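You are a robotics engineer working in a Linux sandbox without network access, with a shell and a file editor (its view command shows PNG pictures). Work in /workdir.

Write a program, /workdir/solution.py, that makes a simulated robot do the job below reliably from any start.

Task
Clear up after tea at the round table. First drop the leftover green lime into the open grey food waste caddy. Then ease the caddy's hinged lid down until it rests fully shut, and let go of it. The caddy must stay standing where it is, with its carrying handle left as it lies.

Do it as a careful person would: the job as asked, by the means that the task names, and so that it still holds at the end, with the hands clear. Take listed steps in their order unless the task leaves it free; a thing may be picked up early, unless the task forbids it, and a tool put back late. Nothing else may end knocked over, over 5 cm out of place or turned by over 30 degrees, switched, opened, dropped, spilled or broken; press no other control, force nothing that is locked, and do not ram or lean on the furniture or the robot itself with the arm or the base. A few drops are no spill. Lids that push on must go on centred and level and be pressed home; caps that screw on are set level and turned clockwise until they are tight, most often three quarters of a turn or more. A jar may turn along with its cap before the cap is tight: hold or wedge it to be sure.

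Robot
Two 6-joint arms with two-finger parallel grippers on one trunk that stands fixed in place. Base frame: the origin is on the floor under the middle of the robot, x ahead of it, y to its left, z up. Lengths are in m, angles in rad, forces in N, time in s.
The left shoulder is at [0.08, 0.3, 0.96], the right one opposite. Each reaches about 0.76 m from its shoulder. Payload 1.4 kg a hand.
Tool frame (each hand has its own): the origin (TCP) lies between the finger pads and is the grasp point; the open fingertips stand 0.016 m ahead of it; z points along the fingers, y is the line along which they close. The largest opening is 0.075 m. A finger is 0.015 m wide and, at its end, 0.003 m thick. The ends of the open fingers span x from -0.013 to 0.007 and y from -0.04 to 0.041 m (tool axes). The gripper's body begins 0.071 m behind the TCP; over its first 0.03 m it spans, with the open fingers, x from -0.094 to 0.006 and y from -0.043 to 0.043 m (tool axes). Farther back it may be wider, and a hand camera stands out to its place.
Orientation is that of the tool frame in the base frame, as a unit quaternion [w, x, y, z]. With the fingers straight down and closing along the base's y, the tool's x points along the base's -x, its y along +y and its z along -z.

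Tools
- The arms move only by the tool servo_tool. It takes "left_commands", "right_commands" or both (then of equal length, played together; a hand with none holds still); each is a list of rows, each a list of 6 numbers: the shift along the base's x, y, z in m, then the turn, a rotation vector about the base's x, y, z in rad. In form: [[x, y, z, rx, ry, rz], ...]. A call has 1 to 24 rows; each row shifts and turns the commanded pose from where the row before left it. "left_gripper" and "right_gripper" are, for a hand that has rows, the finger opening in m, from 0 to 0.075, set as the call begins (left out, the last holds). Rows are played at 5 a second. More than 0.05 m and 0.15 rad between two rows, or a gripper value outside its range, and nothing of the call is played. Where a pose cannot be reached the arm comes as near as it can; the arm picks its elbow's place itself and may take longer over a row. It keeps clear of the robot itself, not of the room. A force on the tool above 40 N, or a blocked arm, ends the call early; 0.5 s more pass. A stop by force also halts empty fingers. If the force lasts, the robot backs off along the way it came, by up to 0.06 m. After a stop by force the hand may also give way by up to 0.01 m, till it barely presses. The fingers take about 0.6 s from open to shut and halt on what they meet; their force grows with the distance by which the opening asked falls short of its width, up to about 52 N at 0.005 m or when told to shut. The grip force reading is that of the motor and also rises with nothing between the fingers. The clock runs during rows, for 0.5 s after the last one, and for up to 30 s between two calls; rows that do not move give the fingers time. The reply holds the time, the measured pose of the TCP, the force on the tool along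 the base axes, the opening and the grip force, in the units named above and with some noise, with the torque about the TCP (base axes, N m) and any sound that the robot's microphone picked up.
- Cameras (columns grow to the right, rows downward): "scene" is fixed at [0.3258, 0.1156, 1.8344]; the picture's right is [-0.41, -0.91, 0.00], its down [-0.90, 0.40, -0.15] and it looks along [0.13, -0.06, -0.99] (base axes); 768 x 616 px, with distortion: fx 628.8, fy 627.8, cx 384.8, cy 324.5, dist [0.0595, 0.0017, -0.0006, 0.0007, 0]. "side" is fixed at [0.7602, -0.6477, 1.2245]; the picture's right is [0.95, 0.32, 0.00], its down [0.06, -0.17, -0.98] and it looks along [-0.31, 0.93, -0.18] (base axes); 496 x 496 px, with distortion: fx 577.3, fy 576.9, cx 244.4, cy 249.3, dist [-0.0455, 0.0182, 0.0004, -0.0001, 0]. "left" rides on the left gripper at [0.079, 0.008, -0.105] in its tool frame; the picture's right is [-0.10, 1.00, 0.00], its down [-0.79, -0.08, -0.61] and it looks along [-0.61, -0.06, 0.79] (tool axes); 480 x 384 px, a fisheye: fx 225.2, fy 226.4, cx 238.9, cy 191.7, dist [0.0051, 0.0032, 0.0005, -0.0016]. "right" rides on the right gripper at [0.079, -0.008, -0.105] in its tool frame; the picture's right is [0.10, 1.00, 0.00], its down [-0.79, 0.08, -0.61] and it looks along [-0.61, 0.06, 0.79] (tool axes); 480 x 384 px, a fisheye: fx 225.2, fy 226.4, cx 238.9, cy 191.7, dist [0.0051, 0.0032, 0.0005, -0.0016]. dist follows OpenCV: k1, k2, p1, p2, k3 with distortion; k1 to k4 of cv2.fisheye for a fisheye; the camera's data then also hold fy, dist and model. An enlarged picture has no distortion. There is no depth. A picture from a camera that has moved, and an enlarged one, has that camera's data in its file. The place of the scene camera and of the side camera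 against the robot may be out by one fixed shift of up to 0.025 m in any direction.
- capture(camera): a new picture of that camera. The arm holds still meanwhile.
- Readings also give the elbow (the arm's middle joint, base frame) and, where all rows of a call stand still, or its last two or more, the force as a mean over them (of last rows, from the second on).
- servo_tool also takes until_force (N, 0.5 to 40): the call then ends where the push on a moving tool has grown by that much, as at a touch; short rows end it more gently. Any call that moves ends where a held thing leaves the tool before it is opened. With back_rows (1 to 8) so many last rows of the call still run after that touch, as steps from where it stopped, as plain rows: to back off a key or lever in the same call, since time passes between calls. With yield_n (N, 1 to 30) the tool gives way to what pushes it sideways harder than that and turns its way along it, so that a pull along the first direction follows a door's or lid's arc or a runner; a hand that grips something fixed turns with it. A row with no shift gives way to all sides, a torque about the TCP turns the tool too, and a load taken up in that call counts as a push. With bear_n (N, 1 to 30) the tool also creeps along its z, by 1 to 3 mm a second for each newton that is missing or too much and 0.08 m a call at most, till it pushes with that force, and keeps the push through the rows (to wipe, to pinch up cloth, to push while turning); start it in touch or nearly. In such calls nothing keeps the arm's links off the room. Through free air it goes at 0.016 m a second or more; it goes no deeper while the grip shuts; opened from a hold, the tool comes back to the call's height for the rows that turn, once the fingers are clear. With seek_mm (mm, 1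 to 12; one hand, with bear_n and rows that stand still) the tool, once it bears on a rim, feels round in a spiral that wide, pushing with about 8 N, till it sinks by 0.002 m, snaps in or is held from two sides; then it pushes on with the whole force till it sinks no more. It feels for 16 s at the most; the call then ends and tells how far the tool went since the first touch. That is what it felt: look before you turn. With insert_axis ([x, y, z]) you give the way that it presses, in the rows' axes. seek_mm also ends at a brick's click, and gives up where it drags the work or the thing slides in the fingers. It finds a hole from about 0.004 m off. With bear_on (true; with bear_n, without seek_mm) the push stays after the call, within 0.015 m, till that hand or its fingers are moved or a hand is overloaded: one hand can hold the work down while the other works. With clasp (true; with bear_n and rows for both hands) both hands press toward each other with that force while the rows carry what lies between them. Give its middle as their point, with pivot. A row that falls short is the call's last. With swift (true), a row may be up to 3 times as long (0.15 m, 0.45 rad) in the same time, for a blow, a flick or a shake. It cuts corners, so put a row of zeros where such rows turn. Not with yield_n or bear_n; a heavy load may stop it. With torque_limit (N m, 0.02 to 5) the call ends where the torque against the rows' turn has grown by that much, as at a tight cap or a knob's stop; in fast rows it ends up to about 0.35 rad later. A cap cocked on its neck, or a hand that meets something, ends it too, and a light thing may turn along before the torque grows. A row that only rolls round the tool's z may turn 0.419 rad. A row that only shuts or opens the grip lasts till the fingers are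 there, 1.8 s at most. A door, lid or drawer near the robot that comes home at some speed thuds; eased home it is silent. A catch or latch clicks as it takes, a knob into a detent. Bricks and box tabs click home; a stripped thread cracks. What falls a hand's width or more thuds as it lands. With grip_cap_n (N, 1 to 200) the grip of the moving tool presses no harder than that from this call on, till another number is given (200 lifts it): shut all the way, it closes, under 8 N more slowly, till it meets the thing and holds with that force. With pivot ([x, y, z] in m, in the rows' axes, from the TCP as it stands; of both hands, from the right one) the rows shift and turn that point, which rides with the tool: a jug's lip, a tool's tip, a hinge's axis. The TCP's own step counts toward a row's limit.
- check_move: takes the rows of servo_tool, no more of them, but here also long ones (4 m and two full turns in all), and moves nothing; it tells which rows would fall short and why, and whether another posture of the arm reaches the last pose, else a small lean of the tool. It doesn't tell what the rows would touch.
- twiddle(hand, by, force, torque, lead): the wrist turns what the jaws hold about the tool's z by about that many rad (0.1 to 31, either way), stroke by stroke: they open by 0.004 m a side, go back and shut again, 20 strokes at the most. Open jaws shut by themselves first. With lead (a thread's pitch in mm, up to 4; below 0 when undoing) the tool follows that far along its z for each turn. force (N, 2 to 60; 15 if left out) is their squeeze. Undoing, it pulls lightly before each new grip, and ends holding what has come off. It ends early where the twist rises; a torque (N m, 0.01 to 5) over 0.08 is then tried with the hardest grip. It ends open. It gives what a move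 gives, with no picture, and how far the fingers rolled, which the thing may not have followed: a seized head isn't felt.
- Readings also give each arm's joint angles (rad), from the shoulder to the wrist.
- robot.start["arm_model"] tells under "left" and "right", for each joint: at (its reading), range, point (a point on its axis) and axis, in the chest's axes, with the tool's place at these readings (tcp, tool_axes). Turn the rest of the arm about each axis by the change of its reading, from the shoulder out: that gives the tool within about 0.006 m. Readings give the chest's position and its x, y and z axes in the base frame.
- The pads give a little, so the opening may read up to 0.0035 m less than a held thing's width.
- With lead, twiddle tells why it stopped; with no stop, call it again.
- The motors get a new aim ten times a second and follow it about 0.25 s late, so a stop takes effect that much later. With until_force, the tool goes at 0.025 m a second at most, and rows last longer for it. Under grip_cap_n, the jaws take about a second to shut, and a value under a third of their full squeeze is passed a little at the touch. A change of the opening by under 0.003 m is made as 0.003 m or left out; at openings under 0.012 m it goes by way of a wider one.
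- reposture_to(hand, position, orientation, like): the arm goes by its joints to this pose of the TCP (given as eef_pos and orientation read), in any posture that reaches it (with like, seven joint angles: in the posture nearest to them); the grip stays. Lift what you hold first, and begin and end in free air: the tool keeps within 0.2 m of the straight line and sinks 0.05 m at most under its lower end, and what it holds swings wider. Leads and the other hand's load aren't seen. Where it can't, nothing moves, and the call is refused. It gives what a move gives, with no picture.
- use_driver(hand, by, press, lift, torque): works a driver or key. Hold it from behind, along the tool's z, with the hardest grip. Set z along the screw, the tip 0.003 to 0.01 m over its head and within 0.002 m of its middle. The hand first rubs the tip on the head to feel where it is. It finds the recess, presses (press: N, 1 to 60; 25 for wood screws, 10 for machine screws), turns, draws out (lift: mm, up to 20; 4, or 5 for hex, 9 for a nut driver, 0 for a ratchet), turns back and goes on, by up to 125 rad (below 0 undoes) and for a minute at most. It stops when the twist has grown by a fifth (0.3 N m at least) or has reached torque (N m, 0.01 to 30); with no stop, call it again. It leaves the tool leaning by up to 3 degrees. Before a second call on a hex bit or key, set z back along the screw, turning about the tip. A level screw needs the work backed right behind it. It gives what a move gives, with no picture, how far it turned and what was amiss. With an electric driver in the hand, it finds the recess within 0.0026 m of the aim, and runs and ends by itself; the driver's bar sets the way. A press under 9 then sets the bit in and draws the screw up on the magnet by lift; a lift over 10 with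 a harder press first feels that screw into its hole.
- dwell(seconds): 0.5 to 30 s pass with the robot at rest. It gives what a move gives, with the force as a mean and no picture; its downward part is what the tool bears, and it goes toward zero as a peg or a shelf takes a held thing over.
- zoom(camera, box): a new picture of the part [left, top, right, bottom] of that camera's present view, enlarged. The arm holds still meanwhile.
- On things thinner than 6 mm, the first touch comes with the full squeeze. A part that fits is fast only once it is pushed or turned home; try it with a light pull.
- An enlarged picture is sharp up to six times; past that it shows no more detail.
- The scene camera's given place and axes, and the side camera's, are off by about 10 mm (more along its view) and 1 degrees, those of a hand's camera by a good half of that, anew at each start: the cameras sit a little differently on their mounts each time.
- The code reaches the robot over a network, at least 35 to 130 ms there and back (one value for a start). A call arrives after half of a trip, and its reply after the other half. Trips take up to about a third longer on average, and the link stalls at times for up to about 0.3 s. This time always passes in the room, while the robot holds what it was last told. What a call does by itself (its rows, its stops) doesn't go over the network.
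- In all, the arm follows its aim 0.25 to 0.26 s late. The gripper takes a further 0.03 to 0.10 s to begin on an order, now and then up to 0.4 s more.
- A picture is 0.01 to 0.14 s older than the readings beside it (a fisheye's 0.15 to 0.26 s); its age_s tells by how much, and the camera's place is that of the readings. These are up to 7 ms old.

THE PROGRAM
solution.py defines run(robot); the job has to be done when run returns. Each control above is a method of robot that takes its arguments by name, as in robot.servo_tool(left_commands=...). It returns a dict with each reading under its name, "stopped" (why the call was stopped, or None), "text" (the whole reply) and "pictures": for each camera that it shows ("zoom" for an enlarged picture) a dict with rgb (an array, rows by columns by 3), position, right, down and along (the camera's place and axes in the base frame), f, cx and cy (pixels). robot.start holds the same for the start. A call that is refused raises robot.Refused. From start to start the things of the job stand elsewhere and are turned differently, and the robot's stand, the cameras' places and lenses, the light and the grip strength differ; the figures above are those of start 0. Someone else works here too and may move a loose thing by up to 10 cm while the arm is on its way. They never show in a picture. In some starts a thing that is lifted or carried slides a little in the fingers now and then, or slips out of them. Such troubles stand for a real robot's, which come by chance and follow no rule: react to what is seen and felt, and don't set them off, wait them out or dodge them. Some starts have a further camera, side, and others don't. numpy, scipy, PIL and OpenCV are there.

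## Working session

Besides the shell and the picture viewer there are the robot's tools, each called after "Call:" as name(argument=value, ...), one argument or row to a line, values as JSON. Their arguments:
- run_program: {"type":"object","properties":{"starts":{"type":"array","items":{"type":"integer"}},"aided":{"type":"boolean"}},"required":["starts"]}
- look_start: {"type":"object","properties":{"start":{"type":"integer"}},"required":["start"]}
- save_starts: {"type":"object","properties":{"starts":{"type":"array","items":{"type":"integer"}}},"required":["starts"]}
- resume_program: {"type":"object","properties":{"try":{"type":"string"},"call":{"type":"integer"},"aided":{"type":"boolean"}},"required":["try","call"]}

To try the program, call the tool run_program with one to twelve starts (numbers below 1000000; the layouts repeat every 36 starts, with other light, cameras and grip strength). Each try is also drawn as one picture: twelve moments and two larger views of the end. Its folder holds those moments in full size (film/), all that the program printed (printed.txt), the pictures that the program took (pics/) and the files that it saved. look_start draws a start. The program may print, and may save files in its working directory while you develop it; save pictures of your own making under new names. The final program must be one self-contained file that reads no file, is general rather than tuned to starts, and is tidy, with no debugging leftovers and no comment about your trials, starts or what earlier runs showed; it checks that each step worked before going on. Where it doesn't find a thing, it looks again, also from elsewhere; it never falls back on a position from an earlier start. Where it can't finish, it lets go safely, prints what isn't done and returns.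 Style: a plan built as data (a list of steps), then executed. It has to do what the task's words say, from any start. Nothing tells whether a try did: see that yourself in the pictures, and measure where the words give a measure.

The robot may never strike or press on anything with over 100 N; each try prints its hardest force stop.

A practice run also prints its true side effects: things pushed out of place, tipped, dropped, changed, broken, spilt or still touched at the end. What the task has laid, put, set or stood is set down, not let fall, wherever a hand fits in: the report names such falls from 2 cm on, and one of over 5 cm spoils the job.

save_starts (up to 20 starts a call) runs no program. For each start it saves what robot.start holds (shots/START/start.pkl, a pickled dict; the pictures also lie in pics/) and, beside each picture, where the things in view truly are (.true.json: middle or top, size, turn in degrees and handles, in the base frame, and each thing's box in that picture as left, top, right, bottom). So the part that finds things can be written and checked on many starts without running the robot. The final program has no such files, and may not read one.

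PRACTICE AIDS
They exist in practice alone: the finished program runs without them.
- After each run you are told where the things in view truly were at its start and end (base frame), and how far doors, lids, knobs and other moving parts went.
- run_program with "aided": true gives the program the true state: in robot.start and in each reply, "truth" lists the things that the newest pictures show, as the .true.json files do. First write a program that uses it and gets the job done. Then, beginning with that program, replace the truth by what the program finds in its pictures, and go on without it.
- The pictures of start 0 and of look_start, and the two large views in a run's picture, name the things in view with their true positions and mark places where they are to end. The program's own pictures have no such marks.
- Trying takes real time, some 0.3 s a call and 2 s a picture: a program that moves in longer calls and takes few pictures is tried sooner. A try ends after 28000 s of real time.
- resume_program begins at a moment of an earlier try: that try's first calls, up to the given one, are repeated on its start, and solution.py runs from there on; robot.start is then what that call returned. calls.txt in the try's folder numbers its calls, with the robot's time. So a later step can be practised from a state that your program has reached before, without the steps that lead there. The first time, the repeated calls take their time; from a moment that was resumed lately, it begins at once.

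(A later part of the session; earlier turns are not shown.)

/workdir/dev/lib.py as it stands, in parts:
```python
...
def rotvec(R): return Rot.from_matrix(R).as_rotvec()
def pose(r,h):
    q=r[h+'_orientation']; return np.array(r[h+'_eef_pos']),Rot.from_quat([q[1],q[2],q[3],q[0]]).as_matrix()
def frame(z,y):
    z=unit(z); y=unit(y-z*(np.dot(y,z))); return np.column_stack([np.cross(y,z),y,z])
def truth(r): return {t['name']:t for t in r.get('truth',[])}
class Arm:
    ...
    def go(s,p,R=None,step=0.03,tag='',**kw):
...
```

View /workdir/dev/a.png

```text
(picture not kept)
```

```bash
cd /workdir; cat > dev/kin.py <<'E'
SHOULDER_Z = 0.96
UPPER, FORE, FORE_BEND = 0.264, 0.2522, 0.2402
WRIST, HAND, TCP_SIDE = 0.074, 0.1666, 0.044
Q_LOW = np.array([-1.3, -1.536, 0.035, -1.536, -1.536, -2.059])
Q_HIGH = np.array([1.3, 2.059, 3.054, 1.536, 1.536, 2.059])
SIDE = {'left': 1.0, 'right': -1.0}
def rz(a):
    c,s,o,l=np.cos(a),np.sin(a),np.zeros_like(a),np.ones_like(a)
    return np.moveaxis(np.array([[c,-s,o],[s,c,o],[o,o,l]]),(0,1),(-2,-1))
def ry(a):
    c,s,o,l=np.cos(a),np.sin(a),np.zeros_like(a),np.ones_like(a)
    return np.moveaxis(np.array([[c,o,s],[o,l,o],[-s,o,c]]),(0,1),(-2,-1))
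def rx(a):
    c,s,o,l=np.cos(a),np.sin(a),np.zeros_like(a),np.ones_like(a)
    return np.moveaxis(np.array([[l,o,o],[o,c,-s],[o,s,c]]),(0,1),(-2,-1))
def forward(hand,q):
    q=np.asarray(q,float)
    R1=rz(q[...,0])
    sh=np.array([0.06,0.3*SIDE[hand],SHOULDER_Z])+0.02*R1[...,0]
    el=sh+UPPER*(R1@ry(q[...,1]))[...,2]
    wr=el+FORE*(R1@ry(q[...,1]+q[...,2]-FORE_BEND))[...,2]
    R4=R1@ry(q[...,1]+q[...,2]+q[...,3])
    kn=wr+WRIST*R4[...,2]
    R=R4@rx(q[...,4])@rz(q[...,5])
    return kn+HAND*R[...,2]+TCP_SIDE*R[...,0],R,np.stack([sh,el,wr,kn],-2)
def inverse(hand,p,R):
    kn=p-HAND*R[...,2]-TCP_SIDE*R[...,0]-np.array([0.06,0.3*SIDE[hand],SHOULDER_Z])
    q0=np.arctan2(kn[...,1],kn[...,0])
    M=rz(-q0)@R
    pitch=np.arctan2(M[...,0,2],M[...,2,2]); pitch=(pitch+np.pi/2)%(2*np.pi)-np.pi/2
    q4=-np.arcsin(np.clip(M[...,1,2],-1,1))
    q5=np.arctan2(M[...,1,0],M[...,1,1])
    r=np.hypot(kn[...,0],kn[...,1])-0.02-WRIST*np.sin(pitch); z=kn[...,2]-WRIST*np.cos(pitch)
    d=np.hypot(r,z)
    bend=np.arccos(np.clip((d*d-UPPER**2-FORE**2)/(2*UPPER*FORE),-1,1))
    q1=np.arctan2(r,z)-np.arctan2(FORE*np.sin(bend),UPPER+FORE*np.cos(bend))
    q2=bend+FORE_BEND
    q=np.stack([q0,q1,q2,pitch-q1-q2,q4,q5],-1)
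    room=np.minimum(np.minimum(q-Q_LOW,Q_HIGH-q).min(-1),(UPPER+FORE-d)*10)
    return q,room
def joints(r,hand):
    a=np.array(r[hand+'_joint angles']); s=SIDE[hand]
    return np.array([-s*a[0],a[1],a[3],a[4],-s*(a[5]-np.pi/2),-s*a[6]])
E
cat dev/base.py dev/kin.py > dev/lib.py; python3 - <<'E'
import sys; sys.path.insert(0,'dev')
from lib import *
for r in [{'left_joint angles':[0.71, 0.459, 0.0, 1.531, -0.037, 2.239, 0.234],'left_eef_pos': [0.5499, 0.0037, 1.0333],'left_orientation': [0.594, 0.006, 0.804, 0.002]},
 {'left_joint angles':[0.585, 0.962, 0.0, 0.38, 0.97, 1.717, 0.082],'left_eef_pos': [0.5784, -0.0187, 1.0308],'left_orientation':[0.401, 0.199, 0.892, -0.068]}]+[pickle.load(open(f'shots/{s}/start.pkl','rb')) for s in (0,1,30,32)]:
  for h in ('left','right'):
    if h+'_eef_pos' not in r: continue
    p,R=pose(r,h); q=joints(r,h); P,Q,_=forward(h,q)
    print(h,(P-p)*1000,np.degrees(rotvec(Q@R.T)),inverse(h,p,R)[0]-q)
E
```

```text
left [0.6626 0.1987 0.0284] [-0.041  -0.0637 -0.0444] [-0.0014 -0.0007 -0.0001  0.0029 -0.002  -0.0013]
left [ 0.3351 -0.043   0.219 ] [-0.0788 -0.0848  0.0088] [-0.0004  0.0028 -0.0058  0.005  -0.0004  0.0001]
left [-0.1717 -0.3077 -0.0978] [-0.0453 -0.0334 -0.1136] [ 0.0007  0.0011 -0.0019  0.0014 -0.0008 -0.0013]
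right [ 0.1529  0.2953 -0.1198] [ 0.0437 -0.0327 -0.001 ] [-0.0004 -0.0002 -0.0002  0.0009  0.0008 -0.0005]
left [-0.0506  0.1735 -0.2982] [ 0.0726 -0.0364 -0.0016] [ 0.0001  0.0005 -0.0018  0.002   0.0013  0.0001]
right [ 0.2728  0.2067 -0.3082] [-0.066  -0.0926 -0.0013] [-0.001   0.0002 -0.0012  0.0027 -0.0011 -0.0011]
left [-0.3057 -0.1455 -0.4567] [-0.0452  0.0809  0.0008] [ 0.     -0.0009 -0.0012  0.0007 -0.0008  0.0001]
right [ 0.292   0.1777 -0.0218] [ 0.0453 -0.0334 -0.0017] [-0.0001 -0.0006  0.0008  0.0003  0.0008 -0.0001]
left [ 0.1926 -0.4011  0.2501] [-0.0453 -0.0909  0.058 ] [ 0.0006  0.001  -0.0002  0.0008 -0.0008  0.0016]
right [ 0.3767  0.0208 -0.1395] [-0.0696 -0.0334  0.1131] [-0.0011 -0.001   0.0007  0.0009 -0.0012  0.0009]
```

```bash
cd /workdir; cat > dev/e3.py <<'E'
def run(robot):
    s=robot.start; T=truth(s); h='left'
    A=Arm(robot,h,s); L=np.array(T['lime']['centre'])
    log=[]; pics=[]
    def shot(cam,box=None):
        r=robot.zoom(camera=cam,box=box) if box else robot.capture(camera=cam)
        pics.append((cam,{k:v for k,v in A.r.items() if k!='pictures'},r['pictures']['zoom' if box else cam])); return r
    def look(cam,X,half):
        p=s['pictures'][cam]; d=X-p['position']; z=d@p['along']
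        u=np.array([p['cx']+p['f']*(d@p['right'])/z,p['cy']+p['f']*(d@p['down'])/z]); hh=half*p['f']/z
        try: shot(cam,[int(u[0]-hh),int(u[1]-hh),int(u[0]+hh),int(u[1]+hh)])
        except robot.Refused as e: print(e)
    # gripper seen square-on from the scene camera
    for y in ([0,1,0.],[0,0,1.],[0,0,-1.]):
        P=np.array([0.55,0.2,1.15]); R=frame([1,0,0.],np.array(y))
        if y[2]<0: A.go(P,frame([1,0,0.],np.array([0,1,0.])))
        A.go(P,R); look('scene',P-0.08*R[:,2],0.14); look('side',P-0.08*R[:,2],0.14)
    A.go(np.array([0.5,0.2,1.05]),frame([1,0,0.],np.array([0,1,0.])))
    az=np.arctan2(L[1]-0.3,L[0]-0.06)
    R=frame([0,0,-1.],np.array([-np.sin(az),np.cos(az),0]))
    A.go(L+[0,0,0.15],R); shot(h)
    A.go(L+[0,0,0.06],R); shot(h)
    A.go(L+[0,0,0.012],R,step=0.01); shot(h)
    A.go(A.cmd[0],grip=0.0,grip_cap_n=20); robot.dwell(seconds=1); shot(h)
    A.go(L+[0,0,0.15],R); shot(h)
    rng=np.random.default_rng(1)
    n=0; q=inverse(h,*A.cmd)[0]
    while n<45:
        qq=np.array([rng.uniform(-0.7,0.2),rng.uniform(0,1.3),rng.uniform(0.6,2.2),rng.uniform(-1,1.3),rng.uniform(-1,1),rng.uniform(-1.8,1.8)])
        P,R,_=forward(h,qq)
        t=np.linspace(0,1,20)[:,None]
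        Ps=A.cmd[0]+(P-A.cmd[0])*t; Rs=Rot.from_rotvec(rotvec(R@A.cmd[1].T)*t).as_matrix()@A.cmd[1]
        if inverse(h,Ps,Rs)[1].min()<0.1 or Ps[:,1].min()<0.12 or P[1]>0.38 or P[0]<0.35 or P[0]>0.7 or Ps[:,2].min()<0.87 or P[2]>1.15 or R[2,2]>0.1: continue
        n+=1
        r=A.go(P,R,step=0.04)
        if 'lime' not in truth(r): r=dict(r,truth=robot.capture(camera=h)['truth'])
        log.append((A.cmd,{k:v for k,v in r.items() if k!='pictures'}))
    pickle.dump((log,pics),open('log.pkl','wb'))
E
cat dev/lib.py dev/e3.py > solution.py
```

```text
(no output)
```

Call:
run_program(
  starts=[1,29,33],
  aided=true,
)

```text
start 1: the simulator could not run this start; take another

start 29: the simulator could not run this start; take another

start 33: the simulator could not run this start; take another
```

```bash
cd /workdir; ls -la runs runs/00[7-9]* 2>/dev/null | head -30; python3 -m py_compile solution.py && echo compiles
```

```text
runs:
total 40
drwxr-xr-x 10 agent agent 4096 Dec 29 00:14 .
drwxr-xr-x  7 agent agent 4096 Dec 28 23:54 ..
drwxr-xr-x  4 agent agent 4096 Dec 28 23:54 003_start0
drwxr-xr-x  4 agent agent 4096 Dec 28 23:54 003_start4
drwxr-xr-x  4 agent agent 4096 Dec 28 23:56 004_start0
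drwxr-xr-x  4 agent agent 4096 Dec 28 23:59 005_start0
drwxr-xr-x  4 agent agent 4096 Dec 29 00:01 006_start0
drwxr-xr-x  4 agent agent 4096 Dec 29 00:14 007_start1
drwxr-xr-x  4 agent agent 4096 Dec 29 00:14 007_start29
drwxr-xr-x  4 agent agent 4096 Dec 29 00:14 007_start33

runs/007_start1:
total 28
drwxr-xr-x  4 agent agent 4096 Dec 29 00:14 .
drwxr-xr-x 10 agent agent 4096 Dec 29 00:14 ..
drwxr-xr-x  2 agent agent 4096 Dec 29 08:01 .link
drwxr-xr-x  2 agent agent 4096 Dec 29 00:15 pics
-rw-r--r--  1 agent agent 1639 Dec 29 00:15 printed.txt
-rw-r--r--  1 agent agent 6134 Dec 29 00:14 solution.py

runs/007_start29:
total 28
drwxr-xr-x  4 agent agent 4096 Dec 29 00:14 .
drwxr-xr-x 10 agent agent 4096 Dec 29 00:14 ..
drwxr-xr-x  2 agent agent 4096 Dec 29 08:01 .link
drwxr-xr-x  2 agent agent 4096 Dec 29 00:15 pics
-rw-r--r--  1 agent agent 1316 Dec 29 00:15 printed.txt
-rw-r--r--  1 agent agent 6134 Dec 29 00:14 solution.py
compiles
```

Call:
run_program(
  starts=[2],
  aided=true,
)

```text
start 2: the simulator could not run this start; take another
```

```bash
cd /workdir; ls runs; for d in runs/007_start1 runs/007_start29 runs/008_start2; do echo $d; cut -c1-170 $d/printed.txt | tail -4; ls $d/pics | grep png | tr '\n' ' '; done; ps aux --sort=-%cpu | head -6 | cut -c1-200
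```

```text
003_start0
003_start4
004_start0
005_start0
006_start0
007_start1
007_start29
007_start33
008_start2
runs/007_start1
 P [0.468  0.0825 0.7944] err [-4.  10.5 -9.6] [ 0.5 -1.1  1.3] F [13.5, -5.9, -3.8] op 0.075 None lid 108.0 [0.565, -0.146, 0.819] {}
 P [0.4753 0.0747 0.7723] err [ 3.3  2.7 16.3] [-1.7 -3.9  1.1] F [0.0, 0.0, 2.2] op 0.075 None lid 108.0 [0.565, -0.146, 0.819] {}
 P [0.4716 0.0765 0.7644] err [-0.4  4.5  8.4] [-1.  -3.   0.8] F [-7.6, 5.0, 0.0] op 0.0451 None lid 108.0 [0.565, -0.146, 0.819] {}
 P [0.4703 0.077  0.8569] err [ -1.7   5.  -37.1] [-0.6 -2.4  0.9] F [-3.3, 1.5, -1.0] op 0.0265 stopped in row 4 (left hand): the held thing left the tool; the commanded
000_left.png 000_right.png 000_scene.png 000_side.png 002_zoom.png 005_zoom.png 009_zoom.png 013_left.png 015_left.png 017_left.png 021_left.png 023_left.png runs/007_start29
 P [0.4106 0.1102 0.8112] err [ 2.6 -1.8  7.2] [-0.2 -0.9  0.5] F [0.5, 0.1, 1.6] op 0.075 None lid 108.0 [0.544, -0.174, 0.819] {}
 P [0.4113 0.11   0.7636] err [ 3.3 -2.   7.6] [-0.2 -0.9  0.5] F [0.4, 0.1, 2.1] op 0.075 None lid 108.0 [0.544, -0.174, 0.819] {}
 P [0.4095 0.1109 0.7589] err [ 1.5 -1.1  2.9] [-0.3 -0.5  0.1] F [2.2, 1.2, -0.1] op 0.0472 None lid 108.0 [0.544, -0.174, 0.819] {}
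 P [0.4069 0.113  0.8871] err [-1.1  1.  -6.9] [0.4 0.7 0.1] F [0.5, -0.2, -3.8] op 0.0472 None lid 108.0 [0.544, -0.174, 0.819] {}
000_left.png 000_right.png 000_scene.png 000_side.png 002_zoom.png 003_zoom.png 006_zoom.png 007_zoom.png 011_zoom.png 012_zoom.png 016_left.png 018_left.png 020_left.png 024_left.png 026_left.png runs/008_start2
 P [0.4664 0.0492 0.8116] err [3.4 8.2 7.6] [-1.1 -4.7  1.7] F [9.1, -5.1, -0.6] op 0.0751 None lid 108.0 [0.6, -0.132, 0.819] {}
 P [0.4672 0.0486 0.7727] err [ 4.2  7.6 16.7] [-1.6 -5.5  1.7] F [0.3, -0.6, 1.2] op 0.0751 None lid 108.0 [0.6, -0.132, 0.819] {}
 P [0.4644 0.0468 0.7724] err [ 1.4  5.8 16.4] [-2.2 -5.   1.4] F [-2.9, 3.0, 2.8] op 0.0381 None lid 108.0 [0.6, -0.132, 0.819] {}
 P [0.4622 0.0501 0.8267] err [ -0.8   9.1 -67.3] [-1.2 -3.8  1.4] F [-1.7, 1.0, 0.2] op 0.0178 stopped in row 3 (left hand): the held thing left the tool; the commanded 
000_left.png 000_right.png 000_scene.png 000_side.png 002_zoom.png 003_zoom.png 006_zoom.png 007_zoom.png 011_zoom.png 012_zoom.png 016_left.png 018_left.png 020_left.png 024_left.png 026_left.png USER       PID %CPU %MEM    VSZ   RSS TTY      STAT START   TIME COMMAND
root         1  0.1  0.3  64796 12764 ?        S<Ll Dec28   1:49 /process_api --firecracker-init --addr 0.0.0.0:2024 --max-ws-buffer-size 32768 --block-local-connections --log-vsock-port 5002 --contro
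root      1151  0.0  0.0      0     0 ?        I    Dec28   0:03 [kworker/0:2-virtio_vsock]
root        41  0.0  0.0      0     0 ?        S    Dec28   0:03 [kcompactd0]
root      1449  0.0  0.0      0     0 ?        I    08:01   0:01 [kworker/1:0-events]
```

```bash
cd /workdir; cat > dev/watchdog.py <<'E'
import faulthandler as _fh, sys as _sys
_fh.dump_traceback_later(900, exit=True, file=open('watchdog.txt','w'))
E
echo 'def run(robot): pass' > solution.py
python3 - <<'E'
import cv2,glob,numpy as np
fs=sorted(glob.glob('runs/008_start2/pics/*zoom.png'))
ims=[cv2.imread(f) for f in fs]; ims=[cv2.resize(i,(500,int(i.shape[0]*500/i.shape[1]))) for i in ims]
ims=[cv2.copyMakeBorder(i,0,max(0,500-i.shape[0]),0,0,0)[:500] for i in ims]
ims=[(255*(i/255.)**0.7).astype('u1') for i in ims]
cv2.imwrite('dev/a.png',np.vstack([np.hstack(ims[0::2]),np.hstack(ims[1::2])]))
fs=sorted(glob.glob('runs/007_start29/pics/*left.png'))[1:4]+sorted(glob.glob('runs/008_start2/pics/*left.png'))[1:4]
ims=[cv2.imread(f) for f in fs]
cv2.imwrite('dev/b.png',np.vstack([np.hstack(ims[:3]),np.hstack(ims[3:])]))
E
cut -c1-130 runs/008_start2/printed.txt
```

```text
 P [0.5489 0.2004 1.1535] err [-1.1  0.4  3.5] [-0.3  0.1 -0.2] F [-0.9, 0.8, 1.4] op 0.0751 None lid 108.0 [0.6, -0.132, 0.819] {
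 P [0.5487 0.201  1.1551] err [-1.3  1.   5.1] [-0.7 -0.3  0.1] F [-2.1, 1.1, 1.1] op 0.0751 None lid 108.0 [0.6, -0.132, 0.819] {
 P [0.5516 0.1985 1.1465] err [ 1.6 -1.5 -3.5] [0.4 0.3 0.1] F [1.8, -1.3, -0.9] op 0.0751 None lid 108.0 [0.6, -0.132, 0.819] {}
 P [0.5482 0.1986 1.1545] err [-1.8 -1.4  4.5] [ 0.4 -0.4 -0.1] F [2.0, -0.7, 2.3] op 0.0751 None lid 108.0 [0.6, -0.132, 0.819] {
 P [0.4987 0.2005 1.0535] err [-1.3  0.5  3.5] [-0.5 -0.1 -0.3] F [0.8, 1.5, 3.9] op 0.0751 None lid 108.0 [0.6, -0.132, 0.819] {}
 P [0.4683 0.0487 0.9071] err [ 5.3  7.7 13.1] [-2.1 -6.   1.8] F [-6.7, 5.4, -1.5] op 0.0751 None lid 108.0 [0.6, -0.132, 0.819] 
 P [0.4664 0.0492 0.8116] err [3.4 8.2 7.6] [-1.1 -4.7  1.7] F [9.1, -5.1, -0.6] op 0.0751 None lid 108.0 [0.6, -0.132, 0.819] {}
 P [0.4672 0.0486 0.7727] err [ 4.2  7.6 16.7] [-1.6 -5.5  1.7] F [0.3, -0.6, 1.2] op 0.0751 None lid 108.0 [0.6, -0.132, 0.819] {
 P [0.4644 0.0468 0.7724] err [ 1.4  5.8 16.4] [-2.2 -5.   1.4] F [-2.9, 3.0, 2.8] op 0.0381 None lid 108.0 [0.6, -0.132, 0.819] {
 P [0.4622 0.0501 0.8267] err [ -0.8   9.1 -67.3] [-1.2 -3.8  1.4] F [-1.7, 1.0, 0.2] op 0.0178 stopped in row 3 (left hand): the 
```

View /workdir/dev/a.png

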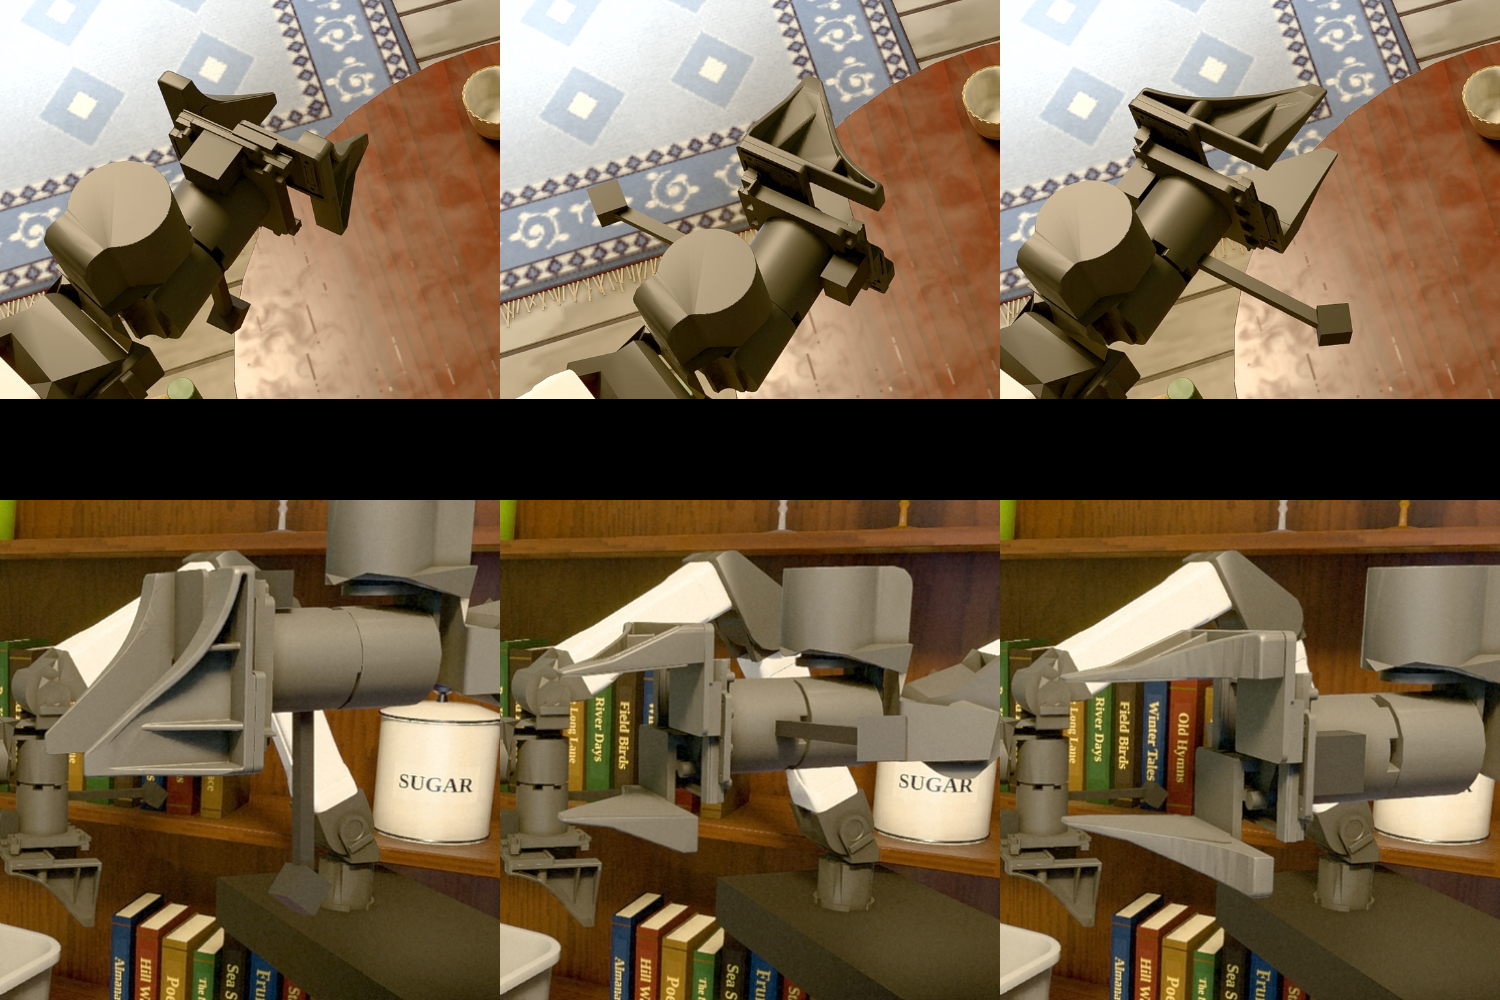

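View /workdir/dev/b.png

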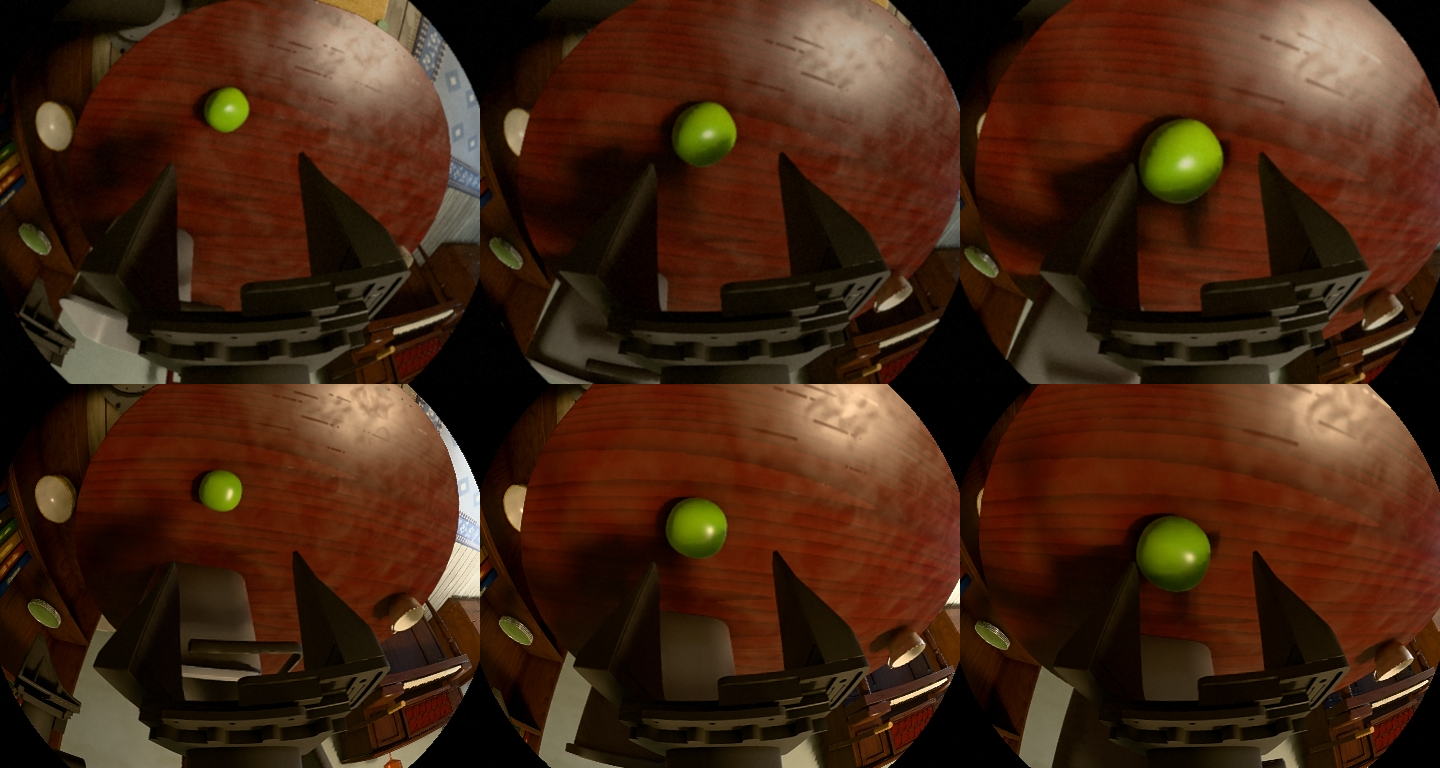

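```bash
cd /workdir; cat > dev/e3.py <<'E'
def postures(h,P0,R0,seed,count=40):
    rng=np.random.default_rng(seed); sg=SIDE[h]; out=[]
    for _ in range(20000):
        qq=np.array([sg*rng.uniform(-0.6,0.2),rng.uniform(0,1.3),rng.uniform(0.6,2.2),rng.uniform(-1,1.3),rng.uniform(-1.1,1.1),rng.uniform(-1.8,1.8)])
        P,R,_=forward(h,qq)
        if sg*P[1]<0.14 or sg*P[1]>0.38 or P[0]<0.35 or P[0]>0.7 or P[2]<0.89 or P[2]>1.15 or R[2,2]>0.1: continue
        t=np.linspace(0,1,20)[:,None]
        Ps=P0+(P-P0)*t; Rs=Rot.from_rotvec(rotvec(R@R0.T)*t).as_matrix()@R0
        if inverse(h,Ps,Rs)[1].min()<0.1: continue
        out.append((P,R)); P0,R0=P,R
        if len(out)==count: break
    return out
def run(robot):
    s=robot.start; T=truth(s); L=np.array(T['lime']['centre'])
    h='left' if L[1]>0.005 else 'right'; sg=SIDE[h]
    A=Arm(robot,h,s); log=[]; pics=[]
    def shot():
        r=robot.capture(camera=h); pics.append(({k:v for k,v in r.items() if k!='pictures'},r['pictures'][h])); return r
    az=np.arctan2(L[1]-0.3*sg,L[0]-0.06)
    R=frame([0.15*np.cos(az),0.15*np.sin(az),-1.],np.array([-np.sin(az),np.cos(az),0]))
    A.go(L+[0,0,0.15],R); shot()
    A.go(L+[0,0,0.06],R); shot()
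    A.go(L+[0,0,0.004],R,step=0.01); shot()
    A.go(A.cmd[0],grip=0.0,grip_cap_n=25); robot.dwell(seconds=1); shot()
    r=A.go(L+[0,0,0.16],R); shot()
    if r['stopped']: return
    r=A.go([0.4,0.25*sg,0.95],frame([1,0,-1.5],np.array([0,1.,0])))
    for P,R in postures(h,*A.cmd,seed=int(L[0]*1000)):
        r=A.go(P,R,step=0.04)
        if r['stopped']: break
        log.append((A.cmd,{k:v for k,v in r.items() if k!='pictures'}))
    shot()
    pickle.dump((h,log,pics),open('log.pkl','wb'))
E
cat dev/watchdog.py dev/lib.py dev/e3.py > solution.py
cd /tmp && timeout 100 python3 - <<'E'
import sys,time; sys.path.insert(0,'/workdir')
from solution import *
for h,seed in [('left',408),('left',350),('right',334),('left',346)]:
    t=time.time(); print(len(postures(h,np.array([0.4,0.25*SIDE[h],0.95]),frame([1,0,-1.5],np.array([0,1.,0])),seed)),time.time()-t)
L=np.array([0.463,0.041,0.744]);az=np.arctan2(L[1]-0.3,L[0]-0.06)
R=frame([0,0,-1.],np.array([-np.sin(az),np.cos(az),0]))
for dz in (0.15,0.06,0.012): print(inverse('left',L+[0,0,dz],R))
E
```

```text
40 0.08070158958435059
40 0.03162121772766113
40 0.034772396087646484
40 0.03929018974304199
(array([-0.5712,  1.2367,  0.2402,  1.6647, -0.    ,  0.    ]), np.float64(-0.16290013975620354))
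(array([-0.5712,  1.254 ,  0.5477,  1.3399, -0.    ,  0.    ]), np.float64(0.06084704224862181))
(array([-0.5712,  1.2887,  0.6691,  1.1838, -0.    ,  0.    ]), np.float64(0.11819176629645933))
```

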